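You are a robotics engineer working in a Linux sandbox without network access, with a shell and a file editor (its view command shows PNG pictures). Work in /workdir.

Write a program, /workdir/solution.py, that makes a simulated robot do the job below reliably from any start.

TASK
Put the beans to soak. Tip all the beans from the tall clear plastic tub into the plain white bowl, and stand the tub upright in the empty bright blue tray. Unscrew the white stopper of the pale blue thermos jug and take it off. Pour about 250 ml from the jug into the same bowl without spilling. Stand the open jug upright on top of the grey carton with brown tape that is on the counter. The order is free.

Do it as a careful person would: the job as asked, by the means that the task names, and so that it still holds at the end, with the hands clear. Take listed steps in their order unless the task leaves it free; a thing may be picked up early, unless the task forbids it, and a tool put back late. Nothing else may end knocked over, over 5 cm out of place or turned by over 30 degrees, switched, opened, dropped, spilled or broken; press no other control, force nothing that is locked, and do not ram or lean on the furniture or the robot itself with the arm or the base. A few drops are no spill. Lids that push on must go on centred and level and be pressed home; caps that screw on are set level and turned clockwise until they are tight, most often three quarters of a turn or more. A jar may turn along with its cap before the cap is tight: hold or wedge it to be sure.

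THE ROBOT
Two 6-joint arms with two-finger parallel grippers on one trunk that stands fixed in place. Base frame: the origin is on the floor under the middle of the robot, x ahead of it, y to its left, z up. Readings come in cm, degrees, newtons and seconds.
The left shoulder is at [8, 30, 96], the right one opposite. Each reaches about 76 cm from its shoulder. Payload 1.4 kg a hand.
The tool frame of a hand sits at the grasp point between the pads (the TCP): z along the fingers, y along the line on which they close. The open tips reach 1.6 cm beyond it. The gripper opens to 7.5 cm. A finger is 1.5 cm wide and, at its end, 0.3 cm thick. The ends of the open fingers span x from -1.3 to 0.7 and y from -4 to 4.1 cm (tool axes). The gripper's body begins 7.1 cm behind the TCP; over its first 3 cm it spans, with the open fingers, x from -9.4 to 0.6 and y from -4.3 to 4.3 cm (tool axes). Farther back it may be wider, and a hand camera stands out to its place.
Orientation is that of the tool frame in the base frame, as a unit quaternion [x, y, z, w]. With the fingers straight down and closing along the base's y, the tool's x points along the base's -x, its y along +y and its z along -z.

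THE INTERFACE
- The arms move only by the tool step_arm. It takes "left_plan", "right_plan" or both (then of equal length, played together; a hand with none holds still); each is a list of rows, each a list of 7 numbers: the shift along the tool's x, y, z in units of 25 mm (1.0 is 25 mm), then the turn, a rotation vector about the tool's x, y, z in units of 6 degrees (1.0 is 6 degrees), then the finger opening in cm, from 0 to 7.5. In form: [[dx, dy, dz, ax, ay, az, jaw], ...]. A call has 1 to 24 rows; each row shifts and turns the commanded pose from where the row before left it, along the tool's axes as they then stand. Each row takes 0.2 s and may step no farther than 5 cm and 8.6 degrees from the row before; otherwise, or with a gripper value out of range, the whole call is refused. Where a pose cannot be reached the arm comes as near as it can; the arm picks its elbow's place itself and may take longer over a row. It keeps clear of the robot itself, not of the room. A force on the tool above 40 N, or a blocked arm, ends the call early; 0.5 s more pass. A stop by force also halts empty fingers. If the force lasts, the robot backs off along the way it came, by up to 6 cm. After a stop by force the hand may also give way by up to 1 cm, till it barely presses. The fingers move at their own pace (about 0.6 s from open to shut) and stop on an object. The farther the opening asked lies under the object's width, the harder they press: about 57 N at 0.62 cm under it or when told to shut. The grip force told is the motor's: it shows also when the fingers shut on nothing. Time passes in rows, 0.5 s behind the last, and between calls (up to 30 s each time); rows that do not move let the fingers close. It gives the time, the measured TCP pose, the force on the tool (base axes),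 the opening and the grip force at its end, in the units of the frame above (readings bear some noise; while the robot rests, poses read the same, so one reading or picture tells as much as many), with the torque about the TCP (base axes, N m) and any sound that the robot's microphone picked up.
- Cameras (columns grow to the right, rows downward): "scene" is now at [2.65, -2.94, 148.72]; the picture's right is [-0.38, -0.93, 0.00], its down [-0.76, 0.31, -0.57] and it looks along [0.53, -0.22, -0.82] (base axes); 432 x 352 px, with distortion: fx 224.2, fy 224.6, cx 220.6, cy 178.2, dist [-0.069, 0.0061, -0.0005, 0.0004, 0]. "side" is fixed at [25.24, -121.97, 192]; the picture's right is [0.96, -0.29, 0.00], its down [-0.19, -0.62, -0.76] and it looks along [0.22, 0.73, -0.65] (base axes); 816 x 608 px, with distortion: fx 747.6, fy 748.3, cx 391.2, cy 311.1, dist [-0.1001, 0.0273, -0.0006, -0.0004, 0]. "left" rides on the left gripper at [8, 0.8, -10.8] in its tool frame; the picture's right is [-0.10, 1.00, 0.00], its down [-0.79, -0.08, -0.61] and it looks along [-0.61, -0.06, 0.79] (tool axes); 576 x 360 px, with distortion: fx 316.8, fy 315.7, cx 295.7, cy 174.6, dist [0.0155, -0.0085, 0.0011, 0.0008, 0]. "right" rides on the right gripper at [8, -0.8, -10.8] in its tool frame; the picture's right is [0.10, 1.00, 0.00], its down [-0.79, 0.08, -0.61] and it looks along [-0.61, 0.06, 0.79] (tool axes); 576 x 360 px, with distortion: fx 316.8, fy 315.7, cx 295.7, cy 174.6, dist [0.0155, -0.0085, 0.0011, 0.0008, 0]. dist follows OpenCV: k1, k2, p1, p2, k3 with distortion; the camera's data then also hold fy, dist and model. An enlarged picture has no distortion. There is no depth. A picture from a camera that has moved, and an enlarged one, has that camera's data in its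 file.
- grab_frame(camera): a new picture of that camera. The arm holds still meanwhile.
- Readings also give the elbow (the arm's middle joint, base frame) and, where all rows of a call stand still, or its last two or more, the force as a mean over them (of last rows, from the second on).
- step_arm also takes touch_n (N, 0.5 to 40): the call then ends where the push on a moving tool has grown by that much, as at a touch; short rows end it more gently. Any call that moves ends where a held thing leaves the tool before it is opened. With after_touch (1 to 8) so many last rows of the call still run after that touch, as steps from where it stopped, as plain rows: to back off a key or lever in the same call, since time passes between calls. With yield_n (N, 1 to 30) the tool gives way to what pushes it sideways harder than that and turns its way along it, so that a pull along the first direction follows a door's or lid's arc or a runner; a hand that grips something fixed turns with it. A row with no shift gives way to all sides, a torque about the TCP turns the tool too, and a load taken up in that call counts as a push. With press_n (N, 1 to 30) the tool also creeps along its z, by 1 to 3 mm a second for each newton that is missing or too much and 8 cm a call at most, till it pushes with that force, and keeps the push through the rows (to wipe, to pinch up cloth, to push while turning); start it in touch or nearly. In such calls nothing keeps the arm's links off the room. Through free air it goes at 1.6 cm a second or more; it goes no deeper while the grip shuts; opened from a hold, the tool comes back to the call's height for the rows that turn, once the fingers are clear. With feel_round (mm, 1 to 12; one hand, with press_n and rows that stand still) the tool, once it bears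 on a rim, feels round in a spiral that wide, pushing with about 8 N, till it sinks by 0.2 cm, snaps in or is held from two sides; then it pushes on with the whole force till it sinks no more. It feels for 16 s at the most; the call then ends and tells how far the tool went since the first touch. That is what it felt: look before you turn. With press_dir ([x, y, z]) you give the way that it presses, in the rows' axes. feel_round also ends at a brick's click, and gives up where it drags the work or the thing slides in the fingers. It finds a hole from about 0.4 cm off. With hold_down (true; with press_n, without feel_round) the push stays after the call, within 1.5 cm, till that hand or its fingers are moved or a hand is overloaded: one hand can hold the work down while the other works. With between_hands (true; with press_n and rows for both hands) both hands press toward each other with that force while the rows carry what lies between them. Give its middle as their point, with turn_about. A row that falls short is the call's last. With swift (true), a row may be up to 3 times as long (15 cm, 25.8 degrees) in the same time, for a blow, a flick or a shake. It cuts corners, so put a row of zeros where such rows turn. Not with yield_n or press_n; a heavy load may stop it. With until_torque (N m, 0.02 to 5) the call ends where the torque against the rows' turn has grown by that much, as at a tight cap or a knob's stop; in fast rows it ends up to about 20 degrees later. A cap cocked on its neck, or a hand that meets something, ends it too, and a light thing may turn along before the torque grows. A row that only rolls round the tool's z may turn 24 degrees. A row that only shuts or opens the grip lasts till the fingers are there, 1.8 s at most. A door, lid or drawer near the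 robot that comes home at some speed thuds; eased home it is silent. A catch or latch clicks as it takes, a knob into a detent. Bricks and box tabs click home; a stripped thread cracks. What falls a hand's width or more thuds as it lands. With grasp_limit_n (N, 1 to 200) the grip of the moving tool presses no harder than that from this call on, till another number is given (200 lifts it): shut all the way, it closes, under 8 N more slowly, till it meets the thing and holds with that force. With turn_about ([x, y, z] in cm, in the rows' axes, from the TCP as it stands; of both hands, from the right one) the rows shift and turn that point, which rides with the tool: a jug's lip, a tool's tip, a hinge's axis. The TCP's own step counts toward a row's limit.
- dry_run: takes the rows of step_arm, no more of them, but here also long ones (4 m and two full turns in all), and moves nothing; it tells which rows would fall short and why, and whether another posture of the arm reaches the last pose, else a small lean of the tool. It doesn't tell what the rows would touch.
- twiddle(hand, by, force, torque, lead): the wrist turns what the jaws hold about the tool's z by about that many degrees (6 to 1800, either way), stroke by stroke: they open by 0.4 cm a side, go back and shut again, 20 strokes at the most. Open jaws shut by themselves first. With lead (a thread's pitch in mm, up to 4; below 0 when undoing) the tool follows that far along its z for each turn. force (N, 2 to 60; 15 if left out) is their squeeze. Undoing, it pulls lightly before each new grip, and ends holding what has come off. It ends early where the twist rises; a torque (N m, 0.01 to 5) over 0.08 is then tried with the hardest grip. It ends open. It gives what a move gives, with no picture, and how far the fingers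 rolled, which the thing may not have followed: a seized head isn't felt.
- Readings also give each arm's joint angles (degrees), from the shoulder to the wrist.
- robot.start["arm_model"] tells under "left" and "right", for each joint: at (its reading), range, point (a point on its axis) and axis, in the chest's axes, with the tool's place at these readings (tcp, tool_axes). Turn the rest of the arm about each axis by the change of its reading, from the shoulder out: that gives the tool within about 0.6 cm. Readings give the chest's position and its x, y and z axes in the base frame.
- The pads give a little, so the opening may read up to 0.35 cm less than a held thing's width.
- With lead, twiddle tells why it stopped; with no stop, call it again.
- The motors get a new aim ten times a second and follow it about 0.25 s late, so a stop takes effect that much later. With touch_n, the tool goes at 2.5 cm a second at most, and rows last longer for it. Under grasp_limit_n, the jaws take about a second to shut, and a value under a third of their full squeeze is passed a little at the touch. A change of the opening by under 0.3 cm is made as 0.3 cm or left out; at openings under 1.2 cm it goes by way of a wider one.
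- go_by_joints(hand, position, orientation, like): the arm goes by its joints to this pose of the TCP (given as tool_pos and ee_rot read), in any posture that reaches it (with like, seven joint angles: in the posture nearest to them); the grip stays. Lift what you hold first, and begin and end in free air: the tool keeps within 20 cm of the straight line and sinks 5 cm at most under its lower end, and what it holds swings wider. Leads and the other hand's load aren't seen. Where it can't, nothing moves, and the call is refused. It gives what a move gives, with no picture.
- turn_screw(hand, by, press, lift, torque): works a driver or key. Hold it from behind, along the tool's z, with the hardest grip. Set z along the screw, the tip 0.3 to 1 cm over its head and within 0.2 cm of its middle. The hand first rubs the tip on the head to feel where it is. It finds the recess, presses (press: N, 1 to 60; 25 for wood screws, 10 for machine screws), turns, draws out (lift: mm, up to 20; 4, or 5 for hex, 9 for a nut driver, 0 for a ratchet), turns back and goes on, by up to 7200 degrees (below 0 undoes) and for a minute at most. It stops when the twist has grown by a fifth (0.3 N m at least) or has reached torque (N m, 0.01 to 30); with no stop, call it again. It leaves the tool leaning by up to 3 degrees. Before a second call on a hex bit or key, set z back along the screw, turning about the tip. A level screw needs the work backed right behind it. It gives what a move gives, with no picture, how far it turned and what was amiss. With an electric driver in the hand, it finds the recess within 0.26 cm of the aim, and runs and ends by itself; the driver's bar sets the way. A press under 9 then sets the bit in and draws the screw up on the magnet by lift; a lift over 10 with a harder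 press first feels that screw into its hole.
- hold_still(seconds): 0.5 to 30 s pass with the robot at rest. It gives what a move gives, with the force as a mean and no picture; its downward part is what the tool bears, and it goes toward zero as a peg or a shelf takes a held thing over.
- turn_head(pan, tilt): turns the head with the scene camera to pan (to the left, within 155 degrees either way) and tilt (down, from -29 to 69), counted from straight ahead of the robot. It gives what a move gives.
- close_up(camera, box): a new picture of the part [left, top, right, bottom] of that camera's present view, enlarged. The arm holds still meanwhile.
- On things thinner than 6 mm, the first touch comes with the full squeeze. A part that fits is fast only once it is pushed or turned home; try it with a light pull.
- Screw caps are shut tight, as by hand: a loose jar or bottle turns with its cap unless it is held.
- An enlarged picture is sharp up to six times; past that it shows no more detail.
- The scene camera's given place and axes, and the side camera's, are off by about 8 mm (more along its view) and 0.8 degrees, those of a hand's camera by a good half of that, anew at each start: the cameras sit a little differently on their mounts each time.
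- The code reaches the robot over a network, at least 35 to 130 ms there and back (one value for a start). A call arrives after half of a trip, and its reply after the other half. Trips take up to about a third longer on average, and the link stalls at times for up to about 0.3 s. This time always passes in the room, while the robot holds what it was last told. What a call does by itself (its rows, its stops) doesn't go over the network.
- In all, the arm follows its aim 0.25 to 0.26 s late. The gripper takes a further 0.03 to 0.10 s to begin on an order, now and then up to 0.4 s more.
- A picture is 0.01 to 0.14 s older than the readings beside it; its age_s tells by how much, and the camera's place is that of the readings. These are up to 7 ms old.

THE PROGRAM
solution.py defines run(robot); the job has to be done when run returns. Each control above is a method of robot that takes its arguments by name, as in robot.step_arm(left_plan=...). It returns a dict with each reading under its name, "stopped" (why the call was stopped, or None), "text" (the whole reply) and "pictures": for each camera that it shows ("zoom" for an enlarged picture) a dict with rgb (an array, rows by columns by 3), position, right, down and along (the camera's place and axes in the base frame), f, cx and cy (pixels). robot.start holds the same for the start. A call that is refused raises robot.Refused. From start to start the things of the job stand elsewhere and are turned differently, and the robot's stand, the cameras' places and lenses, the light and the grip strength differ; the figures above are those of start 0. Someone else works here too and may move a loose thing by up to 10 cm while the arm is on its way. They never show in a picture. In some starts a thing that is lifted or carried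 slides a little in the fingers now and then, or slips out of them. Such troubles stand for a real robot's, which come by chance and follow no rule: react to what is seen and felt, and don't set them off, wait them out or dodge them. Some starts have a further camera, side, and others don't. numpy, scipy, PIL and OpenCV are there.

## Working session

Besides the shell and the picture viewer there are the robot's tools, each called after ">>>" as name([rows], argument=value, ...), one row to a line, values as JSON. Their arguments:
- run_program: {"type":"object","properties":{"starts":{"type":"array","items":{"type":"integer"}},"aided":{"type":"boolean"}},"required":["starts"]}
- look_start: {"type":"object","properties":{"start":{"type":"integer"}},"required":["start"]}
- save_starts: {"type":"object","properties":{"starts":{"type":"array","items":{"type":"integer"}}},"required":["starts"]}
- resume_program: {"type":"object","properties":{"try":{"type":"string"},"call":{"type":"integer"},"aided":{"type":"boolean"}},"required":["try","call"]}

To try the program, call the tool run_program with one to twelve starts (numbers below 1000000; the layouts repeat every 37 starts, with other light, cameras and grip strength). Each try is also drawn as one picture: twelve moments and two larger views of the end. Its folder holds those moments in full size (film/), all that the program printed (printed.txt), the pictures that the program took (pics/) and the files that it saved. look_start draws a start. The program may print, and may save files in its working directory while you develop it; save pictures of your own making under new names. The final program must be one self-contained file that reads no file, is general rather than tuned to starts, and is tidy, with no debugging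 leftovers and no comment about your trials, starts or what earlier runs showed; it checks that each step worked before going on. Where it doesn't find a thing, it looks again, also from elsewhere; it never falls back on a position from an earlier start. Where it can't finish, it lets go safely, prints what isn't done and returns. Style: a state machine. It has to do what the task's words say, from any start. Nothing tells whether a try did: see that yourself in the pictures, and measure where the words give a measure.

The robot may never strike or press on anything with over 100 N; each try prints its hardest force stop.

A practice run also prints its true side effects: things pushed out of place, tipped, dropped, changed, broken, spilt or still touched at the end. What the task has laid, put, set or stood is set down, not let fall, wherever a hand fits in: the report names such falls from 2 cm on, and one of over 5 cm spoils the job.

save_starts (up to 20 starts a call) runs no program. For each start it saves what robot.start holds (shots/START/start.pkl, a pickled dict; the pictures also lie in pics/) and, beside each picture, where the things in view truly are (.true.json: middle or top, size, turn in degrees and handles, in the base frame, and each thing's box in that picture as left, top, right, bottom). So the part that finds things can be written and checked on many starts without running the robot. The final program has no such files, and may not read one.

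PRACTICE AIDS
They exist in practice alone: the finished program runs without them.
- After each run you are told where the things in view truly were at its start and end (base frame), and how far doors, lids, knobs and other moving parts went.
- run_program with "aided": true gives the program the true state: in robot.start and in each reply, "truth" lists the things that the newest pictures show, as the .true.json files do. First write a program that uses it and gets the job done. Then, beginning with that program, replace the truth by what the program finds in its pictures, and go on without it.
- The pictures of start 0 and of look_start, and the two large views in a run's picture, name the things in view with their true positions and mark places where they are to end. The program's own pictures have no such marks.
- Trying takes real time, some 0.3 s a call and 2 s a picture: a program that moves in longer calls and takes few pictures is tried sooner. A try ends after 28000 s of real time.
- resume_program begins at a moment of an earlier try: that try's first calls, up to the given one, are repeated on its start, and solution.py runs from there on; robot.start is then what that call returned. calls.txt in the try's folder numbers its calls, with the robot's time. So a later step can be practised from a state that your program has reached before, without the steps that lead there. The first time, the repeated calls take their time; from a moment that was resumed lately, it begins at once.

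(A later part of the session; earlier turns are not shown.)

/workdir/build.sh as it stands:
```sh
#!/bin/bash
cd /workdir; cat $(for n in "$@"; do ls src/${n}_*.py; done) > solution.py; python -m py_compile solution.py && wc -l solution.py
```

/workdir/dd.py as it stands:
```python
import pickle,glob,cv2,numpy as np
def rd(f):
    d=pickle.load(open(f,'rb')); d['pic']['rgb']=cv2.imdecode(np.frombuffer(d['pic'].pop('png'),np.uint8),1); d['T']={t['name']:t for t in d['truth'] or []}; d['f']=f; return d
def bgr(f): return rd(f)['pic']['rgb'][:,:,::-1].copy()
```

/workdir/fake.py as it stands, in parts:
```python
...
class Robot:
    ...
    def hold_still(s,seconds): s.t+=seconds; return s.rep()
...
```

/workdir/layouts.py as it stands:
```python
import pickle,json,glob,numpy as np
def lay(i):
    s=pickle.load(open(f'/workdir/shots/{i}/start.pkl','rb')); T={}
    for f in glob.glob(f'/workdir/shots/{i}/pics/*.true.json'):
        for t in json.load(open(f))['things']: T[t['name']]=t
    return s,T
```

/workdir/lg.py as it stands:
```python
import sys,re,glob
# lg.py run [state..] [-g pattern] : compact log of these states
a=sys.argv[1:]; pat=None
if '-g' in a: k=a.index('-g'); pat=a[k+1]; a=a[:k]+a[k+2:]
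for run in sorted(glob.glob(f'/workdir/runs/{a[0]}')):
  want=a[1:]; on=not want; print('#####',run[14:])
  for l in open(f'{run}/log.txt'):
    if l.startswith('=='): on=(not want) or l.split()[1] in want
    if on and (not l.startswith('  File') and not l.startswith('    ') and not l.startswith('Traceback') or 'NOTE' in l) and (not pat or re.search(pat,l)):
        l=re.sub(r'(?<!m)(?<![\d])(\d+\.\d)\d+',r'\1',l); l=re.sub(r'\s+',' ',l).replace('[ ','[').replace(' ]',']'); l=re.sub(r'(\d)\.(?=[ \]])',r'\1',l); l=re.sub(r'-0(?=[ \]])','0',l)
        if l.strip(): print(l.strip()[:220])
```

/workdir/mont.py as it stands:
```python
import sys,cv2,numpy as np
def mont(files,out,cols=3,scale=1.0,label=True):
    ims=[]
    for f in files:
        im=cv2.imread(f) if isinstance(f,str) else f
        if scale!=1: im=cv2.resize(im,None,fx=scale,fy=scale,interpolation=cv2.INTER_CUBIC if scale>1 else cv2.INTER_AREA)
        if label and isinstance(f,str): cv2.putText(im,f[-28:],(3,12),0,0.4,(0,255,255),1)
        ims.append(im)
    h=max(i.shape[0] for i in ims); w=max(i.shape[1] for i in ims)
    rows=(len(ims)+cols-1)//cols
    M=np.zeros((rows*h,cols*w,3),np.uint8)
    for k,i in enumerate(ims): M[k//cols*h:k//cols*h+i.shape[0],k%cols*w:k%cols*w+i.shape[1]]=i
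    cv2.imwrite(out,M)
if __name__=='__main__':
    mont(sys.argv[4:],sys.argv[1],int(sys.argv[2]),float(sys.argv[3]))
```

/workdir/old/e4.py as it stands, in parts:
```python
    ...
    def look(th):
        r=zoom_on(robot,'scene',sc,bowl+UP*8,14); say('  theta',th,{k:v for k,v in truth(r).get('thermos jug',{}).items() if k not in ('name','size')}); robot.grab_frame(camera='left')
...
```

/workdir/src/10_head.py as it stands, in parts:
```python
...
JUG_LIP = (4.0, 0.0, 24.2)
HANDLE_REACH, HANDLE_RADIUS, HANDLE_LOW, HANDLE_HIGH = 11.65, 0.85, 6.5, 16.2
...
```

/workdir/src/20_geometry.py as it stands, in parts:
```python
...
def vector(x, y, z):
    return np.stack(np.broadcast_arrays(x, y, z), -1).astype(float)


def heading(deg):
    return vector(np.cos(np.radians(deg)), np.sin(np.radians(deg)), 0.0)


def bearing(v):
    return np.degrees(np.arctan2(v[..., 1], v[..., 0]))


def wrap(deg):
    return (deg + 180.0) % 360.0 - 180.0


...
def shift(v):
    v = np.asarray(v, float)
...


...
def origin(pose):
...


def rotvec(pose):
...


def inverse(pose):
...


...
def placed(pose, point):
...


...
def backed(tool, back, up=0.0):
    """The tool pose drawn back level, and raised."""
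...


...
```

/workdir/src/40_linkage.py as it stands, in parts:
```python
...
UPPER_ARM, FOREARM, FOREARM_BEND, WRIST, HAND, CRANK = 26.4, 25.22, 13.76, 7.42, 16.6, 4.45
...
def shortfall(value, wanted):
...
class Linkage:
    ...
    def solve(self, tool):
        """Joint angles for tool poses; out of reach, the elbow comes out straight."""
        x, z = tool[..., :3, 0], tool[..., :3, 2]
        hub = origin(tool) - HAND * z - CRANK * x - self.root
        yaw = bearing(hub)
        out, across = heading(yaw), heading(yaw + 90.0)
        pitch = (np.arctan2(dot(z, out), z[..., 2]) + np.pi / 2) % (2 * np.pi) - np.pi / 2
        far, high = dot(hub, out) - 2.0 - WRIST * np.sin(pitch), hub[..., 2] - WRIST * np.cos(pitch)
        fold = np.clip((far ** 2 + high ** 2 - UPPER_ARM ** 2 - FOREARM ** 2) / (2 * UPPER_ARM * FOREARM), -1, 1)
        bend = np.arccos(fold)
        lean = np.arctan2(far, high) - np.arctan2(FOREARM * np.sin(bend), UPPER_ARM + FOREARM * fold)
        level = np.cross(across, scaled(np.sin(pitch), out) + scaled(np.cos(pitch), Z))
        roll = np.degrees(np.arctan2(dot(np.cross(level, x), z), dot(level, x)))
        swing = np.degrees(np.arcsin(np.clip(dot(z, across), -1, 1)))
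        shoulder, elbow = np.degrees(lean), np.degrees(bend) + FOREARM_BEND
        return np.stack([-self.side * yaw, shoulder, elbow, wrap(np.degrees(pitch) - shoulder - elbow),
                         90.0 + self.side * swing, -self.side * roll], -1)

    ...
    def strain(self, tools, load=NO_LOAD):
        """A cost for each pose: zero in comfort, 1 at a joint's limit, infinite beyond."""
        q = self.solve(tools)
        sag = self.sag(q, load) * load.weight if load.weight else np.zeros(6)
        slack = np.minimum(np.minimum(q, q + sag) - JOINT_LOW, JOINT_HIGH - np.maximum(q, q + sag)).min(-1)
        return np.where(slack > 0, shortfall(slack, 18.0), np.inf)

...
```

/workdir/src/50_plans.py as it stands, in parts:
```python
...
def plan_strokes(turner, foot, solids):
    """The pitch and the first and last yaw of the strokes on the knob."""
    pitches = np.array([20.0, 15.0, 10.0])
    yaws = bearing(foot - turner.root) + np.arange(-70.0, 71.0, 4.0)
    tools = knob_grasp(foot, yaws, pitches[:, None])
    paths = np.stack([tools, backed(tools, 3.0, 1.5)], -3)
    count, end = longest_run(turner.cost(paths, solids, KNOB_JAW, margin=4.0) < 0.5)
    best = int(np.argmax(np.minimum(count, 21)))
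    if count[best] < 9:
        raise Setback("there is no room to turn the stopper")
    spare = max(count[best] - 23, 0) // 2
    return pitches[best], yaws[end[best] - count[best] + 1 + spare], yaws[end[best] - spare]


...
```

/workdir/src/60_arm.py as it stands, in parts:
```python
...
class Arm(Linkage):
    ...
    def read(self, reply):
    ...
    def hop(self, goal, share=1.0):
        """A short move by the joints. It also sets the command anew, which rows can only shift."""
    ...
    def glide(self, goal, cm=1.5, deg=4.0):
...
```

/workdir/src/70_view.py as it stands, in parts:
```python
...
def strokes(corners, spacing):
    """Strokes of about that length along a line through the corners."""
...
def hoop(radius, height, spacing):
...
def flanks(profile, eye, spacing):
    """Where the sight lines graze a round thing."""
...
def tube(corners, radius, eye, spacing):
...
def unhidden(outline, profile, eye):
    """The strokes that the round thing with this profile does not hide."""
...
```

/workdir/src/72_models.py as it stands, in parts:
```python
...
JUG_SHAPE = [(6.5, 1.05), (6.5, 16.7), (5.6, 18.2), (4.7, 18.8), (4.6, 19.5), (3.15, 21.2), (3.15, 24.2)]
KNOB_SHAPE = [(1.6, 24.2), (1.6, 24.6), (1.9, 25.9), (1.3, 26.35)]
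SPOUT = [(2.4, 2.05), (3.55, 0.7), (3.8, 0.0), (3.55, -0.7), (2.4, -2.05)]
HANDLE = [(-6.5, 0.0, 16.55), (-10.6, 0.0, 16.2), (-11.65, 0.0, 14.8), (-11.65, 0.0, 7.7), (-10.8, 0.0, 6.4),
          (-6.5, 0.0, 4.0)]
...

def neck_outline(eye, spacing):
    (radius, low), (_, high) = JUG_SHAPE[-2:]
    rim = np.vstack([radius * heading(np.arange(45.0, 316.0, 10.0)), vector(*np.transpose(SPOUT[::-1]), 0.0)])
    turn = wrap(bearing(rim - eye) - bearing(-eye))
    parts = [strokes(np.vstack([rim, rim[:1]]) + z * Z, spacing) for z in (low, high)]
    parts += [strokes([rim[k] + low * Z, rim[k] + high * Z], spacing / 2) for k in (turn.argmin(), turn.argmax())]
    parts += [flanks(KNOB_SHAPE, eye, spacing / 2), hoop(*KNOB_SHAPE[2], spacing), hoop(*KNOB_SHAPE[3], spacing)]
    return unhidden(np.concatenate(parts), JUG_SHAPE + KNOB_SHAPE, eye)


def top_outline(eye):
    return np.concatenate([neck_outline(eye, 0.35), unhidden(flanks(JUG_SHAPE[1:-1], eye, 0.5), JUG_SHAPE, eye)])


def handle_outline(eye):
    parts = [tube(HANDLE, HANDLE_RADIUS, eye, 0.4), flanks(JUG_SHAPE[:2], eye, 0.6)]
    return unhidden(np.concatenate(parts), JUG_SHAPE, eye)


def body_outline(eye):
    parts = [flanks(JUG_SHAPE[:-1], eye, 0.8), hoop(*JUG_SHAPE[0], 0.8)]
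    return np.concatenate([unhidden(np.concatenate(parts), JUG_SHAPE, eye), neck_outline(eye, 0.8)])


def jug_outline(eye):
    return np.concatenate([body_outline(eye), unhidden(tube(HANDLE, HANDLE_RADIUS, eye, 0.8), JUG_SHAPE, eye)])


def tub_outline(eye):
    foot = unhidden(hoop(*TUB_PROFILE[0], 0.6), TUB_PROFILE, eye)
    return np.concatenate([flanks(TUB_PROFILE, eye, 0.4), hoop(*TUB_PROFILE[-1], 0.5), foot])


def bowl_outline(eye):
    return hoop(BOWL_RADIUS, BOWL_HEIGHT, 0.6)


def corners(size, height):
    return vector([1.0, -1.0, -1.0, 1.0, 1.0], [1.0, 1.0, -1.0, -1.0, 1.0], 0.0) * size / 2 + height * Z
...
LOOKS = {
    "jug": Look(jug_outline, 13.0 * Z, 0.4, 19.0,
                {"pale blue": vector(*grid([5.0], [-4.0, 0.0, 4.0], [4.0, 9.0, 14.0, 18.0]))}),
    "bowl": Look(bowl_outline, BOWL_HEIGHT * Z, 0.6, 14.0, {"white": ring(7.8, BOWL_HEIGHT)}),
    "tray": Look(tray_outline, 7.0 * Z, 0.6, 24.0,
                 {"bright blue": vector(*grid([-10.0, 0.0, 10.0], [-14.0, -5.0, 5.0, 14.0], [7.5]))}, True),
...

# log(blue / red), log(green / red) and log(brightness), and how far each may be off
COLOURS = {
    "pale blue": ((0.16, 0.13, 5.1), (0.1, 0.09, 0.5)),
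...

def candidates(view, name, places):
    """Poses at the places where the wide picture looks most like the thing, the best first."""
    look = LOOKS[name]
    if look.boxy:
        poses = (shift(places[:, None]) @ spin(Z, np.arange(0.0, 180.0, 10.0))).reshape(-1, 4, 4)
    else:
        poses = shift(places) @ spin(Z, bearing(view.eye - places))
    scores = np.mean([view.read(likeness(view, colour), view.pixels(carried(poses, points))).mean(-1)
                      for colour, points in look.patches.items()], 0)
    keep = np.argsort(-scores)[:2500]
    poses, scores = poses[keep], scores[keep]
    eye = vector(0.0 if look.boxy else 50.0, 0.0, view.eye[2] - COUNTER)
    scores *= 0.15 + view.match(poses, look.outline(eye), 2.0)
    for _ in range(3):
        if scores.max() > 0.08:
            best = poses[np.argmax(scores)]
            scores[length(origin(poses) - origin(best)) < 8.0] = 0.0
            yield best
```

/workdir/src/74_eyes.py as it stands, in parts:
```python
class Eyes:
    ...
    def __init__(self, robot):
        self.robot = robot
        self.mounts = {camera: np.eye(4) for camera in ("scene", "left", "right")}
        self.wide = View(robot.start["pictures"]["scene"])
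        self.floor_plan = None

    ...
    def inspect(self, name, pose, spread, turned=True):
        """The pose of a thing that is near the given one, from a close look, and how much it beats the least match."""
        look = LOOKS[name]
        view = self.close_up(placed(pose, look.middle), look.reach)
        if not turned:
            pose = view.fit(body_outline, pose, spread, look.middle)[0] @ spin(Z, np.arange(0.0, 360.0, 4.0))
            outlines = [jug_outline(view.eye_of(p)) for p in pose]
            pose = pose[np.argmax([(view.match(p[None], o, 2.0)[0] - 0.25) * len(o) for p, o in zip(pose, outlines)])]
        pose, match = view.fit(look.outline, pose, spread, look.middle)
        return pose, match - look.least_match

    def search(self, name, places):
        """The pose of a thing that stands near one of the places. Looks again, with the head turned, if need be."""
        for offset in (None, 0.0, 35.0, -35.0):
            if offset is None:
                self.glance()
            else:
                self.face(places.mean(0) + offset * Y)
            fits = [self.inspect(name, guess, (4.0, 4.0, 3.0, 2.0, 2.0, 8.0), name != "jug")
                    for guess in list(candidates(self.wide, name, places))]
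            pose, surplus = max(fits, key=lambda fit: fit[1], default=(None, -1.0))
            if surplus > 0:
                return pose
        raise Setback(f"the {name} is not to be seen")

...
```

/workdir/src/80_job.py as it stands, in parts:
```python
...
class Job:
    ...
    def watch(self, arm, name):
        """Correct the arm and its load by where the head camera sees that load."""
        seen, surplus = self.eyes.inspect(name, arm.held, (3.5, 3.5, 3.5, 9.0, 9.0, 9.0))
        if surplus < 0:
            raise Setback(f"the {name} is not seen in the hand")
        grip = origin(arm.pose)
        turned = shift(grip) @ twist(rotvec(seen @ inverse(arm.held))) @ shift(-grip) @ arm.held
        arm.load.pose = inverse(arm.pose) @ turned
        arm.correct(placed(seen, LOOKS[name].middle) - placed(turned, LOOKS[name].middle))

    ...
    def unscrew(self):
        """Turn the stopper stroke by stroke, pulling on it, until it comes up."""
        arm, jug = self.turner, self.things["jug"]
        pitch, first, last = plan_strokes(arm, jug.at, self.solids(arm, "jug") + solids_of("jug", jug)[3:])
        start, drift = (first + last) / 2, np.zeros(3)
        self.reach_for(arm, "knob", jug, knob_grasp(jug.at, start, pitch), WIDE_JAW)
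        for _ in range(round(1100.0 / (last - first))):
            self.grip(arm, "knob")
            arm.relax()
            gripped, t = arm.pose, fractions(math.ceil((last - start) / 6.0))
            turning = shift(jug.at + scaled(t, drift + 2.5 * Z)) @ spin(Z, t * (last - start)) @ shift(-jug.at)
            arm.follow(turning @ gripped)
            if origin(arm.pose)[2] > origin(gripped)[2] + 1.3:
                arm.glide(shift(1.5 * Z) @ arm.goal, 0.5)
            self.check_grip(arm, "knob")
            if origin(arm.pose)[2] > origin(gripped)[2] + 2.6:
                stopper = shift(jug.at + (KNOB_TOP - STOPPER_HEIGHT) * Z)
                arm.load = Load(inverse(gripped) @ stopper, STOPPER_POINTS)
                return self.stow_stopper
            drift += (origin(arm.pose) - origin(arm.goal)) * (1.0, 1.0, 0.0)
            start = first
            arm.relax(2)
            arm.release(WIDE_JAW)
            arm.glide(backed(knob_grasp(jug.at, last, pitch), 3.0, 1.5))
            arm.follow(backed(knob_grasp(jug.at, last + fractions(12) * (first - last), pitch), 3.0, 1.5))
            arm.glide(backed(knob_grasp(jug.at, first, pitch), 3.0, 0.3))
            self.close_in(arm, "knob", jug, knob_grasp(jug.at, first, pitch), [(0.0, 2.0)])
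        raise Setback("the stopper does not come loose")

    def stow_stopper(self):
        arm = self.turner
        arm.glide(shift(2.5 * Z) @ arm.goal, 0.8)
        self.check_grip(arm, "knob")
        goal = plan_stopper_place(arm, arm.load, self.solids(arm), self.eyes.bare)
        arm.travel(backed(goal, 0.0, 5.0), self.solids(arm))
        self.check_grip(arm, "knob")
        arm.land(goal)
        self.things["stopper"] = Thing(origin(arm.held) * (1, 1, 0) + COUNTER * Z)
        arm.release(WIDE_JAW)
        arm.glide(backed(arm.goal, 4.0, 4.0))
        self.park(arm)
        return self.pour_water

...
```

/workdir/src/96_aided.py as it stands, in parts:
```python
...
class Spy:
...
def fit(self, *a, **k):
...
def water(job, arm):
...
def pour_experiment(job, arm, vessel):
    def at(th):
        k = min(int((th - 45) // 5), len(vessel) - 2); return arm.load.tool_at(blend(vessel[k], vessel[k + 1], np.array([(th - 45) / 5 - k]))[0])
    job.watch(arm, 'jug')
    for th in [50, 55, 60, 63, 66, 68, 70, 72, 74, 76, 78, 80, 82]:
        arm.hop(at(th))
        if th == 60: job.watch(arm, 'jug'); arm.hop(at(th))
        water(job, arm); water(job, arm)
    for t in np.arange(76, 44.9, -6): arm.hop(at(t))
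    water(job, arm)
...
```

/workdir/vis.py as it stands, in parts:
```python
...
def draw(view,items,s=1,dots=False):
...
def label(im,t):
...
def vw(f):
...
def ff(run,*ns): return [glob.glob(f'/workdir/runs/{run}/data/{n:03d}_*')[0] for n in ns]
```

```bash
cd /workdir && python lg.py 017_start1 hold_jug stow_stopper pour_water | cut -c1-175;  python lg.py 017_start2 stow_stopper pour_water | cut -c1-175; python lg.py '017_start[12]' unscrew -g 'follow.*op [23]|glide.*op [23]'
```

```text
##### 017_start1
== hold_jug 25
[26 28] l travel at [42.3 20.4 96.2] err [-0.5 0.2 -0.2] [0 1 0] W 0.0 op 5.0
[27 29] l settle at [43 20.2 96.5] err [0.1 -0.1 0] [0 0 0] W 0.0 op 5.0
#22 sight handle m0.53 off [0.1 -0.8 0.3] rot [4 -2 2] bias [0 0 0] jug [43.3, 8.4, 97.1] y52 t0 stopper [41.5, 6.0, 109.3] y52 t0
[29 30] l glide at [46 17.7 94.8] err [0 -0.1 -0.2] [0 0 0] W 0.0 op 5.0
[29 30] l settle at [46 17.7 94.8] err [0 -0.1 -0.2] [0 0 0] W 0.0 op 5.0
#23 sight handle m0.54 off [0 -0.1 0] rot [4 -1 3] bias [-0.4 -0.7 0.3] jug [43.3, 8.4, 97.1] y52 t0 stopper [41.5, 6.0, 109.3] y52 t0
[31 32] l glide at [50.1 14.7 95.1] err [0.2 0 0.2] [0 -1 0] W 0.0 op 5.0
[31 32] l settle at [50.1 14.7 95.1] err [0.2 0 0.2] [0 -1 0] W 0.0 op 5.0
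#24 sight handle m0.43 off [0.2 0.1 -0.1] rot [3 -3 -2] bias [-0.5 -0.7 0.4] jug [43.4, 8.3, 97.1] y52 t0 stopper [41.5, 6.0, 109.3] y52 t0
[33 34] l set_jaw at [49.9 14.7 95.1] err [0.2 -0.1 0.1] [1 -1 0] W 0.0 op 1.5
[36 37] l relax at [49.9 14.8 95.2] err [0 0 0] [0 0 0] W 0.0 op 1.4
== stow_stopper 147
[148 181] r glide at [42.8 6.7 112.8] err [-0.8 -0.3 -4.6] [-3 5 0] W 0.0 op 3.6
[150 189] r travel at [43.1 -68.2 94.4] err [0.1 0.3 0.2] [0 0 0] W 0.0 op 3.6
[157 196] r land at [43.5 -68.8 88.5] err [0 0 0] [0 0 0] W 0.0 op 3.6
[158 197] r set_jaw at [43.5 -68.7 88.5] err [0.1 0 0] [0 0 0] W 0.0 op 7.4
[159 199] r glide at [42.7 -65.3 92.1] err [0.2 -0.4 -0.4] [0 0 0] W 0.0 op 7.4
[160 202] r travel at [15.1 -62.2 111.8] err [0.1 -0.2 -0.2] [0 0 0] W 0.0 op 7.4
== pour_water 160
#45 inspect bowl m0.96 [50.5 -24.6 85] y156 t0.6 guess [-0.5 -0.6 0] t0.0 true [50.1 -25 85] y-78 t0
#46 inspect bowl m0.26 [43.3 -28.3 86.1] y144 t0.9 guess [-0.2 0.2 1.1] t0.0 true [50.1 -25 85] y-78 t0
#47 inspect bowl m0.30 [57.3 -36.1 86.7] y146 t2.9 guess [3.3 -3.1 1.7] t0.0 true [50.1 -25 85] y-78 t0
standing bowl [50.4 -24.6 85] 156
[174 211] l lift at [49.1 14.7 96.4] err [-0.8 0 -1.8] [-2 6 1] W 15.0 op 1.4
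#48 inspect jug m0.36 [45.7 3.5 90.7] y-130 t4.2 guess [5.9 -2.5 3.3] t6.4 true [50.1 4.3 85.9] y-76 t7
<run_path>.Setback: the jug is not seen in the hand
##### 017_start2
== stow_stopper 130
[131 158] r glide at [47.5 0.4 118.1] err [0 -0.1 0] [0 0 0] W 0.0 op 3.6
[132 163] r travel at [46.9 -70.9 95.1] err [-0.1 0.1 0.2] [0 0 0] W 0.0 op 3.6
[140 171] r land at [47.3 -71.7 88.6] err [0 0 0] [0 0 0] W 0.0 op 3.6
[141 172] r set_jaw at [47.3 -71.7 88.6] err [0 0 0] [0 0 0] W 0.0 op 7.4
[142 174] r glide at [43.8 -70.8 92.3] err [0.4 -0.2 -0.3] [0 0 0] W 0.0 op 7.4
[143 176] r travel at [15.2 -62 111.6] err [0.2 0 -0.4] [0 0 0] W 0.0 op 7.4
== pour_water 143
#41 inspect bowl m0.96 [43.4 -29.3 85] y150 t0.5 guess [-0.1 0.7 0] t0.0 true [42.4 -27.8 85] y-86 t0
standing bowl [43.3 -29.4 85] 150
[151 182] l lift at [56.7 3.9 97] err [0 0.1 -0.8] [0 1 1] W 13.1 op 1.4
#42 inspect jug m0.63 [44.8 0.4 86.2] y-158 t3.0 guess [0 -0.4 -1.3] t1.6 true [43.7 1.6 86.9] y-155 t3
[165 192] l travel at [60.6 -13.2 110.3] err [-0.7 0.3 1.1] [-1 1 0] W 13.1 op 1.4
[166 193] l settle at [61.2 -13.6 109.5] err [-0.1 -0.1 0.4] [0 0 0] W 13.1 op 1.4
#43 inspect jug m0.45 [61.1 -14.8 92.7] y-139 t45.6 guess [2 -1.2 -1.4] t44.9 true [51.1 -19 93.2] y-132 t47
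[168 195] l hop at [62.1 -13.8 107.8] err [0.9 -0.2 -2.1] [1 2 0] W 13.1 op 1.4
#44 water tilt read 49.7 tub [38.5, -46.5, 90.5] y23 t0 jug [52.5, -15.2, 104.3] y51 t52
#45 water tilt read 49.7 tub [38.5, -46.5, 90.5] y23 t0 jug [52.5, -15.2, 104.3] y51 t52
[171 196] l hop at [61.7 -14.3 108.6] err [0.7 -0.4 -1.8] [1 1 0] W 13.1 op 1.4
#46 water tilt read 54.9 tub [38.5, -46.5, 90.5] y23 t0 jug [52.3, -15.3, 104.7] y52 t57
#47 water tilt read 54.9 tub [38.5, -46.5, 90.5] y23 t0 jug [52.3, -15.3, 104.7] y52 t57
[174 196] l hop at [61.3 -14.6 109.3] err [0.7 -0.4 -1.3] [1 1 0] W 13.1 op 1.4
#48 inspect jug m0.38 [60.3 -10.7 96.2] y-153 t62.1 guess [-1.5 0.8 2.2] t60.0 true [50.7 -17.8 92.6] y-126 t62
<run_path>.Setback: the jug is not seen in the hand
##### 017_start1
[48 53] r follow at [43.2 6.4 111.2] err [1.6 -0.4 -2.7] [-4 -2 -3] W 0.0 op 3.6
[61 70] r follow at [44.1 6.4 111.6] err [0.9 0.1 -2.2] [-3 -1 -1] W 0.0 op 3.6
[74 87] r follow at [44.7 6.3 111.6] err [0.5 0 -2.2] [-3 0 -1] W 0.0 op 3.6
[87 104] r follow at [44.8 6.3 111.5] err [0.3 0.1 -2.2] [-3 0 -1] W 0.0 op 3.6
[102 122] r follow at [45 6.8 111.9] err [0 0.2 -1.5] [-2 -1 0] W 0.0 op 3.6
[115 140] r follow at [45 7.1 111.6] err [0.2 0 -2] [-3 0 -1] W 0.0 op 3.6
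[132 160] r follow at [44.1 6.5 113.4] err [-1.2 0 -0.6] [0 3 1] W 0.0 op 3.6
[133 161] r glide at [43.9 6.2 111.7] err [-1.4 -0.2 -3.8] [-2 7 1] W 0.0 op 3.6
[146 179] r follow at [43.6 7 113.1] err [0 0 -0.2] [-1 0 0] W 0.0 op 3.6
[147 180] r glide at [43.5 7 114.4] err [-0.1 0.1 -0.5] [-1 0 0] W 0.0 op 3.6
##### 017_start2
[46 51] r follow at [45.8 0.9 111] err [0.6 -0.2 -2.9] [-4 0 -1] W 0.0 op 3.6
[62 70] r follow at [46.2 0.6 110.6] err [0.6 0 -2.9] [-4 0 -1] W 0.0 op 3.6
[75 86] r follow at [46.8 0.6 110.9] err [0.6 -0.1 -2.9] [-4 0 -1] W 0.0 op 3.6
[90 104] r follow at [47.2 0.6 110.6] err [0.4 -0.2 -2.9] [-4 1 -1] W 0.0 op 3.6
[103 121] r follow at [47.4 0.4 110.9] err [0.2 0 -2.9] [-4 1 -1] W 0.0 op 3.6
[116 138] r follow at [47.7 0.6 111] err [0.2 0 -2.9] [-4 1 -1] W 0.0 op 3.6
[129 155] r follow at [47.4 0.5 114.1] err [-0.2 0 0] [0 0 0] W 0.0 op 3.6
[130 156] r glide at [47.5 0.3 115.6] err [-0.1 -0.1 0] [0 0 0] W 0.0 op 3.6
```

```bash
cd /workdir && python - <<'E'
from vis import *
ims=[]
for f in ff('017_start2',42,43,48):
    d,v=vw(f); print(v.size); ims.append(label(draw(v,[(d['seen'],jug_outline,(0,0,255))],1.3),f[14:]))
mont(ims,'/tmp/m.png',3)
E
```

```text
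[432 349]
[432 349]
[432 349]
```

View /tmp/m.png

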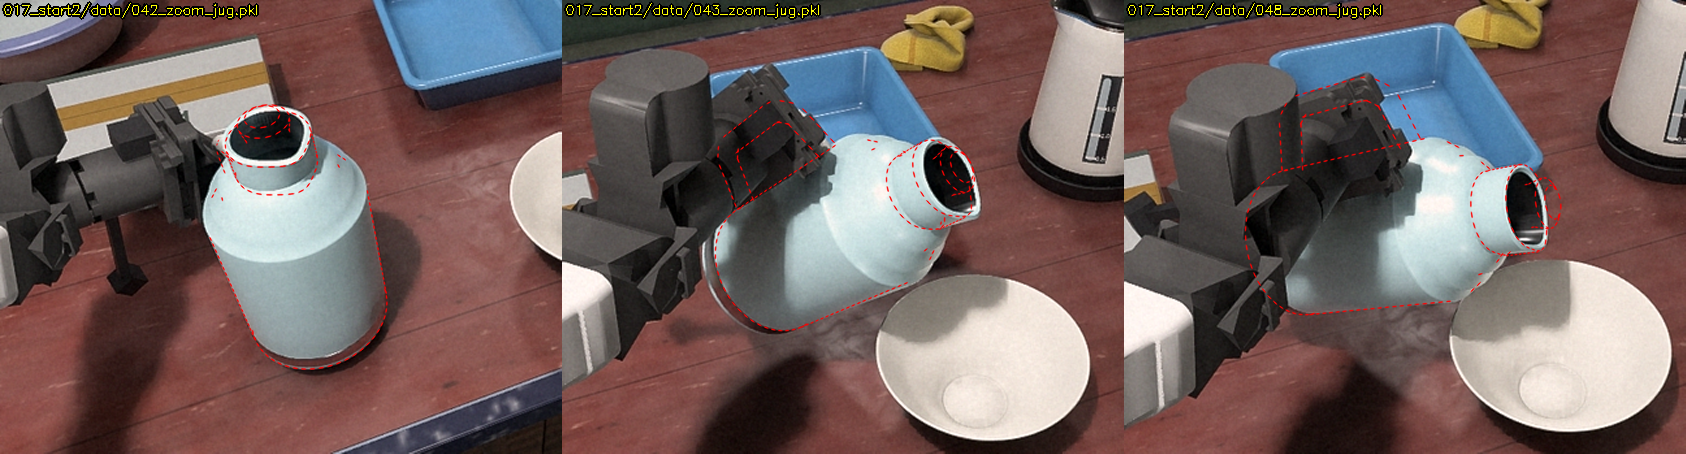

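```bash
cd /workdir && python - <<'E'
p='src/40_linkage.py'; s=open(p).read()
s=s.replace('"""Joint angles for tool poses; out of reach, the elbow comes out straight."""','"""Joint angles for tool poses; out of reach, the elbow comes out a little beyond its limit."""')
s=s.replace("fold = np.clip((far ** 2 + high ** 2 - UPPER_ARM ** 2 - FOREARM ** 2) / (2 * UPPER_ARM * FOREARM), -1, 1)","fold = np.clip((far ** 2 + high ** 2 - UPPER_ARM ** 2 - FOREARM ** 2) / (2 * UPPER_ARM * FOREARM), -1, 0.9946)")
s=s.replace('''        return np.where(slack > 0, shortfall(slack, 18.0), np.inf)''','''        spare_reach = (UPPER_ARM + FOREARM) * (1.0 - np.cos(np.radians(q[..., 2] - FOREARM_BEND) / 2))
        return np.where(slack > 0, np.maximum(shortfall(slack, 18.0), shortfall(spare_reach, 3.0)), np.inf)''')
open(p,'w').write(s)
p='src/50_plans.py'; s=open(p).read()
s=s.replace('paths = np.stack([tools, backed(tools, 3.0, 1.5)], -3)','paths = np.stack([tools, backed(tools, 3.0, 1.5), backed(tools, 0.0, 3.0)], -3)')
open(p,'w').write(s)
E
python t_plan.py | sed -E 's/stop .*pour/pour/; s/\[[^]]*\]\[[^]]*\]//; s/ t[0-9]$//' | paste - - | cut -c1-230
```

```text
0: inf/0.5 r m2 c0.0 str 20 92 pour 135 0.4 cart [ 2. -0.] | r p23 sw-30 tip 0.4  tray 1.7	1: 0.9/2.5 l m0 c0.0 str 20 92 pour -115 0.9 cart [-0.  0.] | r p23 sw-7 tip 0.4  tray 2.3
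2: 0.5/inf l m0 c0.0 str 20 92 pour -130 0.5 cart [-0. -0.] | r p27 sw38 tip 0.6  tray 0.2	3: 0.5/inf l m1 c0.0 str 20 92 pour -135 0.5 cart [-0. -0.] | r p23 sw23 tip 0.4  tray 1.4
4: 0.5/inf l m0 c0.0 str 20 92 pour -125 0.5 cart [0. 0.] | r p23 sw-45 tip 0.4  tray 0.2	5: 0.6/inf l m0 c1.1 str 10 88 pour -135 0.6 cart [-0.  0.] | r p23 sw-52 tip 0.4  tray 0.2
6: 1.2/inf l m1 c0.0 str 15 84 pour -140 0.5 cart [ 5. -0.] | r p23 sw-8 tip 0.4  tray 0.4	7: 1.0/inf l m1 c0.0 str 20 92 pour -130 0.5 cart [-4.  0.] | r p23 sw8 tip 0.4  tray 2.2
8: inf/0.6 r m1 c0.0 str 20 92 pour 120 0.4 cart [-1.  0.] | r p23 sw-60 tip 0.4  tray 0.2	9: 0.7/inf l m1 c0.0 str 15 92 pour -105 0.7 cart [-0.  0.] | r p23 sw-22 tip 0.4  tray 0.4
10: 0.7/inf l m1 c0.0 str 20 84 pour -105 0.7 cart [-0.  0.] | r p23 sw-30 tip 0.4  tray 0.2	11: 0.8/inf l m0 c0.1 str 10 84 pour -125 0.8 cart [-0.  0.] | r p27 sw-52 tip 0.6  tray 1.9
12: 0.5/2.0 l m1 c0.0 str 20 92 pour -135 0.5 cart [ 0. -0.] | r p32 sw38 tip 0.6  tray 0.3	13: 1.2/inf l m1 c0.0 str 20 84 pour -115 0.7 cart [ 3. -0.] | r p23 sw-45 tip 0.4  tray 0.2
14: 0.5/inf l m2 c0.0 str 10 84 pour -130 0.5 cart [-0.  0.] | r p23 sw45 tip 0.4  tray 1.0	15: 0.6/inf l m2 c0.0 str 10 76 pour -105 0.6 cart [-0.  0.] | r p23 sw-37 tip 0.4  tray 1.0
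16: 0.9/inf l m1 c0.0 str 10 76 pour -130 0.5 cart [-4.  0.] | r p23 sw-45 tip 0.4  tray 2.3	17: 1.1/inf l m2 c0.0 str 10 92 pour -115 0.7 cart [4. 0.] | r p27 sw-15 tip 0.5  tray 1.4
18: 0.5/inf l m1 c0.2 str 20 84 pour -150 0.5 cart [ 0. -0.] | r p23 sw37 tip 0.4  tray 1.5	19: 0.9/inf l m1 c0.0 str 10 84 pour -100 0.9 cart [ 0. -0.] | r p23 sw-45 tip 0.7  tray 2.1
20: 0.5/inf l m1 c0.0 str 10 84 pour -105 0.5 cart [-0.  0.] | l p23 sw30 tip 0.4  tray 1.2	21: 0.5/inf l m2 c0.1 str 10 68 pour -125 0.5 cart [-0.  0.] | l p23 sw-7 tip 0.4  tray 1.9
22: 0.5/inf l m1 c0.0 str 15 84 pour -125 0.5 cart [ 0. -0.] | r p27 sw37 tip 0.6  tray 0.2	23: 0.7/inf l m1 c0.0 str 10 84 pour -110 0.7 cart [-0. -0.] | r p23 sw38 tip 0.4  tray 2.7
24: 0.5/inf l m2 c0.0 str 10 76 pour -120 0.5 cart [-0.  0.] | r p23 sw-45 tip 0.4  tray 0.8	25: 0.5/inf l m2 c0.0 str 10 92 pour -115 0.5 cart [-0.  0.] | r p23 sw30 tip 0.4  tray 0.4
26: 0.5/inf l m1 c0.0 str 10 76 pour -115 0.5 cart [-0.  0.] | r p23 sw-38 tip 0.4  tray 1.9	27: 0.6/inf l m2 c0.0 str 10 76 pour -140 0.5 cart [-1.  0.] | r p23 sw-7 tip 0.5  tray 0.2
28: 0.5/inf l m1 c0.0 str 10 84 pour -115 0.5 cart [ 0. -0.] | r p23 sw-37 tip 0.4  tray 0.4	29: 0.9/inf l m0 c0.2 str 10 92 pour -115 0.5 cart [-3. -0.] | r p23 sw-45 tip 0.4  tray 0.1
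30: 0.5/inf l m2 c0.0 str 15 84 pour -135 0.5 cart [-0. -0.] | r p23 sw-8 tip 0.4  tray 0.4	31: 1.0/inf l m1 c0.0 str 10 84 pour -125 0.5 cart [-2. -0.] | r p23 sw-52 tip 0.4  tray 0.4
32: inf/1.0 r m2 c0.0 str 20 92 pour 110 0.5 cart [3. 0.] | r p23 sw-15 tip 0.4  tray 3.0	33: 0.5/inf l m2 c0.0 str 15 92 pour -135 0.5 cart [-0.  0.] | r p23 sw-30 tip 0.4  tray 0.3
34: inf/1.4 r m1 c0.0 str 20 92 pour 130 0.4 cart [-5. -0.] | r p23 sw-22 tip 0.4  tray 1.2	35: 0.8/inf l m1 c0.2 str 10 84 pour -125 0.5 cart [-3. -0.] | r p23 sw-23 tip 0.4  tray 1.7
36: 1.2/2.2 l m0 c0.0 str 10 84 pour -115 1.2 cart [0. 0.] | r p23 sw-22 tip 0.4  tray 0.2	
```

```bash
cd /workdir && python - <<'E'
p='src/72_models.py'; s=open(p).read()
a=s.index('def neck_outline'); b=s.index('def handle_outline')
s=s[:a]+'''def neck_outline(eye, spacing):
    (radius, low), (_, high) = JUG_SHAPE[-2:]
    rim = np.vstack([radius * heading(np.arange(45.0, 316.0, 10.0)), vector(*np.transpose(SPOUT[::-1]), 0.0)])
    turn = wrap(bearing(rim - eye) - bearing(-eye))
    parts = [strokes(np.vstack([rim, rim[:1]]) + z * Z, spacing) for z in (low, high)]
    parts += [strokes([rim[k] + low * Z, rim[k] + high * Z], spacing / 2) for k in (turn.argmin(), turn.argmax())]
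    return np.concatenate(parts)


def knob_outline(eye, spacing):
    parts = [flanks(KNOB_SHAPE, eye, spacing / 2), hoop(*KNOB_SHAPE[2], spacing), hoop(*KNOB_SHAPE[3], spacing)]
    return unhidden(np.concatenate(parts + [neck_outline(eye, spacing)]), JUG_SHAPE + KNOB_SHAPE, eye)


def top_outline(eye):
    return np.concatenate([knob_outline(eye, 0.35), unhidden(flanks(JUG_SHAPE[1:-1], eye, 0.5), JUG_SHAPE, eye)])


'''+s[b:]
a=s.index('def body_outline'); b=s.index('def tub_outline')
s=s[:a]+'''def body_outline(eye):
    return unhidden(np.concatenate([flanks(JUG_SHAPE[:-1], eye, 0.8), hoop(*JUG_SHAPE[0], 0.8)]), JUG_SHAPE, eye)


def bare_jug_outline(eye):
    return np.concatenate([body_outline(eye), knob_outline(eye, 0.8)])


def jug_outline(eye):
    return np.concatenate([bare_jug_outline(eye), unhidden(tube(HANDLE, HANDLE_RADIUS, eye, 0.8), JUG_SHAPE, eye)])


def open_jug_outline(eye):
    mouth = np.vstack([2.55 * heading(np.arange(45.0, 316.0, 10.0)), 0.83 * vector(*np.transpose(SPOUT[::-1]), 0.0)])
    mouth = strokes(np.vstack([mouth, mouth[:1]]) + JUG_LIP[2] * Z, 0.5)
    return np.concatenate([body_outline(eye), unhidden(np.concatenate([neck_outline(eye, 0.5), mouth]), JUG_SHAPE, eye)])


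'''+s[b:]
open(p,'w').write(s)
p='src/74_eyes.py'; s=open(p).read()
s=s.replace('view.fit(body_outline,','view.fit(bare_jug_outline,'); open(p,'w').write(s)
E
python - <<'E'
from vis import *
ims=[]
for f in ff('017_start2',42,43,48)+ff('017_start1',48):
    d,v=vw(f); F,m=v.fit(open_jug_outline,d['guess'],(3.5,3.5,3.5,9,9,9),13*Z); t=d['T']['thermos jug']
    print(m,placed(F,vector(-3,0,12.1))-t['centre'],placed(d['seen'],vector(-3,0,12.1))-t['centre'],rotvec(inverse(d['guess'])@F),np.degrees(np.arccos(F[2,2])),t['tilt'])
    ims.append(label(draw(v,[(F,open_jug_outline,(0,0,255))],1.5)[90:500,150:650].copy(),f[14:]))
mont(ims[:3],'/tmp/m.png',3)
E
```

```text
0.8027068385141506 [ 1.38 -1.58  0.61] [ 1.7  -1.75 -0.81] [-0.29  3.07  4.21] 2.336362119896101 3
0.6931418264191725 [ 1.35 -2.15 -0.03] [ 3.42 -2.68 -1.98] [1.94 1.09 0.99] 46.02397630504155 47
0.5654667600346791 [ 1.19 -1.99  0.23] [ 1.86 -2.51 -0.2 ] [0.59 1.25 0.26] 61.28756540458627 62
0.4402738933154634 [-2.12 -0.27  3.02] [-2.66 -1.3   4.86] [-7.33 -3.02 -5.6 ] 13.783931891208505 7
```

View /tmp/m.png

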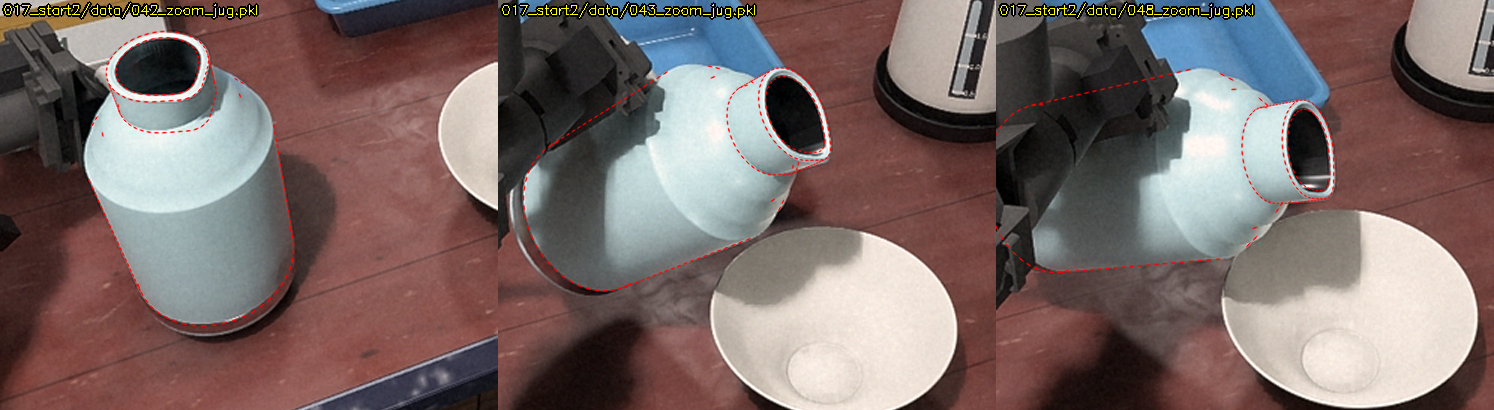

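```bash
cd /workdir && python - <<'E'
p='src/72_models.py'; s=open(p).read()
s=s.replace('''
# log(blue / red)''','''OPEN_JUG = replace(LOOKS["jug"], outline=open_jug_outline, least_match=0.45)

# log(blue / red)''')
s=s.replace('def candidates(view, name, places):','def candidates(view, look, places):').replace('''    look = LOOKS[name]
    if look.boxy''','''    if look.boxy''')
open(p,'w').write(s)
p='src/74_eyes.py'; s=open(p).read()
s=s.replace('LOOKS[name]','self.looks[name]').replace('candidates(self.wide, name, places)','candidates(self.wide, self.looks[name], places)').replace('        self.floor_plan = None','        self.looks = dict(LOOKS)\n        self.floor_plan = None')
open(p,'w').write(s)
p='src/80_job.py'; s=open(p).read()
s=s.replace('''            if origin(arm.pose)[2] > origin(gripped)[2] + 1.3:
                arm.glide(shift(1.5 * Z) @ arm.goal, 0.5)
''','''            if origin(arm.pose)[2] > origin(gripped)[2] + 1.3:
                arm.glide(shift(1.5 * Z) @ turning[-3] @ gripped, 0.5)
''')
s=s.replace('''        arm.glide(shift(2.5 * Z) @ arm.goal, 0.8)
''','''        arm.glide(shift(2.5 * Z) @ arm.goal, 0.8)
        self.eyes.looks["jug"] = OPEN_JUG
''')
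open(p,'w').write(s)
p='src/96_aided.py'; s=open(p).read()
s=s.replace('''    for th in [50, 55, 60, 63, 66, 68, 70, 72, 74, 76, 78, 80, 82]:
        arm.hop(at(th))
        if th == 60: job.watch(arm, 'jug'); arm.hop(at(th))
        water(job, arm); water(job, arm)
    for t in np.arange(76, 44.9, -6)''','''    for th in [45, 52, 58, 62, 65, 68, 70, 72, 74, 76, 78, 80, 82, 84, 86]:
        arm.hop(at(th))
        if th == 58: job.watch(arm, 'jug'); arm.hop(at(th))
        water(job, arm); arm.robot.hold_still(seconds=2.0); water(job, arm)
    for t in np.arange(80, 44.9, -7)''')
open(p,'w').write(s)
E
./build.sh 10 20 30 40 50 60 70 72 74 80 95 96 && python fake.py 1
```

```text
1486 solution.py
227.89999999999736 223
```

>>> run_program(starts=[1,2,4], aided=true)

```text
start 1: the program ran to its end; ended at 297 s after 286 calls; force stops 0; side effects: none; picture: runs/018_start1/film.png
truly, at the start (base frame, cm): bean tub middle [50.7, -47.7, 90.5], turned -157.0 degrees; noodle bowl middle [50.1, -25.0, 89.2], turned -78.0 degrees; blue tray top [87.9, -25.4, 85.3], turned -83.0 degrees; thermos jug middle [43.3, 8.4, 97.1], turned 52.0 degrees; spare straw carton middle [73.7, 8.6, 89.5], turned -97.0 degrees; tool drawer middle [50.6, -53.8, 70.4], slid to 0.0 (shut 0.0, open 33.0); thermos stopper middle [41.5, 6.0, 109.3], turned 52.0 degrees; bag drawer middle [50.7, 54.0, 70.5], slid to 0.0 (shut 0.0, open 33.0); sponge middle [62.0, 53.0, 86.6]; kettle switch middle [61.6, -60.2, 88.8], turned to 0.0 degrees (shut 0.0, open 14.0); stock drawer middle [50.6, 2.7, 70.4], slid to 0.0 (shut 0.0, open 33.0); large preserved egg middle [48.8, 70.4, 92.5], turned -95.0 degrees; small preserved egg middle [53.7, 71.7, 87.2], turned 90.0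 degrees; kettle middle [71.5, -61.3, 96.4], turned -110.0 degrees; kettle base middle [72.6, -58.3, 86.1], turned -110.0 degrees
truly, at the end (base frame, cm): bean tub middle [50.7, -47.7, 90.5], turned -157.0 degrees; noodle bowl middle [50.1, -25.0, 89.2], turned -78.0 degrees; blue tray top [87.9, -25.4, 85.3], turned -83.0 degrees; thermos jug middle [73.1, 11.7, 106.0], turned 99.0 degrees; spare straw carton middle [73.7, 8.6, 89.5], turned -97.0 degrees; thermos stopper middle [45.9, -69.3, 87.3], turned 103.0 degrees; large preserved egg middle [48.8, 70.4, 92.5], turned -95.0 degrees; wiping cloth middle [38.1, 81.6, 86.5], its own corners [[35.0, 78.1, 85.3], [29.4, 86.3, 86.4], [40.9, 93.8, 86.6], [39.4, 74.0, 87.4]], 48% lying open; large preserved egg middle [49.3, 75.8, 92.5], turned 85.0 degrees; large preserved egg middle [49.7, 81.2, 92.5], turned -96.0 degrees
truly, parts that move: tool drawer slides from 0 (shut) to 330 (open) mm: 0 at the start, 0 to 0 on the way, 0 at the end; bag drawer slides from 0 (shut) to 330 (open) mm: 0 at the start, 0 to 0 on the way, 0 at the end; kettle switch turns from 0 (shut) to 14 (open) degrees: 0 at the start, 0 to 0 on the way, 0 at the end; stock drawer slides from 0 (shut) to 330 (open) mm: 0 at the start, 0 to 0 on the way, 0 at the end; large egg box lid turns from 0 (shut) to 170 (open) degrees: -0 at the start, -0 to -0 on the way, -0 at the end; kettle lid turns from 0 (shut) to 82 (open) degrees: -0 at the start, -0 to -0 on the way, -0 at the end; spray bottle trigger turns from 0 (shut) to 20 (open) degrees: -0 at the start, -0 to -0 on the way, -0 at the end
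  File "solution.py", line 583, in plan_tub_grasp
    return options[cheapest(totals, "found no grasp on the tub")]
                   ~~~~~~~~^^^^^^^^^^^^^^^^^^^^^^^^^^^^^^^^^^^^^
  File "solution.py", line 384, in cheapest
    raise Setback(complaint)
<run_path>.Setback: found no grasp on the tub

start 2: the program ran to its end; ended at 35 s after 34 calls; force stops 0; side effects: thermos is still touched; picture: runs/018_start2/film.png
truly, at the start (base frame, cm): bean tub middle [38.5, -46.5, 90.5], turned 23.0 degrees; noodle bowl middle [42.4, -27.8, 89.2], turned -86.0 degrees; blue tray top [81.1, -26.0, 85.3], turned -91.0 degrees; thermos jug middle [45.9, 3.4, 97.1], turned 20.0 degrees; spare straw carton middle [72.7, 14.5, 89.5], turned 91.0 degrees; thermos stopper middle [43.1, 2.4, 109.3], turned 20.0 degrees; sponge middle [62.0, 53.0, 86.6]; kettle switch middle [61.6, -60.2, 88.8], turned to 0.0 degrees (shut 0.0, open 14.0); tool drawer middle [50.6, -53.8, 70.4], slid to 0.0 (shut 0.0, open 33.0)
truly, at the end (base frame, cm): bean tub middle [38.5, -46.5, 90.5], turned 23.0 degrees; noodle bowl middle [42.4, -27.8, 89.2], turned -86.0 degrees; blue tray top [81.1, -26.0, 85.3], turned -91.0 degrees; thermos jug middle [44.2, -2.8, 97.1], turned -16.0 degrees; spare straw carton middle [72.7, 14.5, 89.5], turned 91.0 degrees; thermos stopper middle [41.3, -2.0, 109.3], turned -16.0 degrees; stock drawer middle [50.6, 2.7, 70.4], slid to 0.0 (shut 0.0, open 33.0); blue tray middle [81.1, -26.0, 88.7], turned -91.0 degrees
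truly, parts that move: kettle switch turns from 0 (shut) to 14 (open) degrees: 0 at the start, 0 to 0 on the way, 0 at the end; tool drawer slides from 0 (shut) to 330 (open) mm: 0 at the start, 0 to 0 on the way, 0 at the end; stock drawer slides from 0 (shut) to 330 (open) mm: 0 at the start, 0 to 0 on the way, 0 at the end
 in sight
    try: return _sight(self, arm, part, pose, reach)
                ~~~~~~^^^^^^^^^^^^^^^^^^^^^^^^^^^^^^
  File "solution.py", line 1122, in sight
    raise Setback(f"the {arm.hand} hand does not see what it reaches for")
<run_path>.Setback: the left hand does not see what it reaches for

start 4: the program ran to its end; ended at 378 s after 352 calls; force stops 0; side effects: none; picture: runs/018_start4/film.png
truly, at the start (base frame, cm): bean tub middle [35.2, -48.1, 90.5], turned -16.0 degrees; noodle bowl middle [45.3, -18.4, 89.2], turned -118.0 degrees; blue tray top [79.0, -19.0, 85.3], turned 0.0 degrees; thermos jug middle [42.0, 15.7, 97.1], turned 53.0 degrees; spare straw carton middle [72.4, 13.1, 89.5], turned 110.0 degrees; thermos stopper middle [40.2, 13.3, 109.3], turned 53.0 degrees; stock drawer middle [50.6, 12.7, 70.4], slid to 0.0 (shut 0.0, open 33.0); kettle switch middle [61.6, -50.2, 88.8], turned to 0.0 degrees (shut 0.0, open 14.0); tool drawer middle [50.6, -43.8, 70.4], slid to 0.0 (shut 0.0, open 33.0); sponge middle [62.0, 63.0, 86.6]
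truly, at the end (base frame, cm): bean tub middle [77.3, -24.8, 90.8], turned 61.0 degrees; noodle bowl middle [45.3, -18.4, 89.2], turned -118.0 degrees; blue tray top [79.0, -19.0, 85.3], turned 0.0 degrees; thermos jug middle [72.2, 16.1, 106.0], turned 100.0 degrees; spare straw carton middle [72.4, 13.1, 89.5], turned 109.0 degrees; thermos stopper middle [47.8, -70.5, 87.3], turned 177.0 degrees; large preserved egg middle [48.8, 80.4, 92.5], turned -95.0 degrees
truly, parts that move: stock drawer slides from 0 (shut) to 330 (open) mm: 0 at the start, 0 to 0 on the way, 0 at the end; kettle switch turns from 0 (shut) to 14 (open) degrees: 0 at the start, 0 to 0 on the way, 0 at the end; tool drawer slides from 0 (shut) to 330 (open) mm: 0 at the start, 0 to 0 on the way, 0 at the end; kettle lid turns from 0 (shut) to 82 (open) degrees: -0 at the start, -0 to -0 on the way, -0 at the end
```

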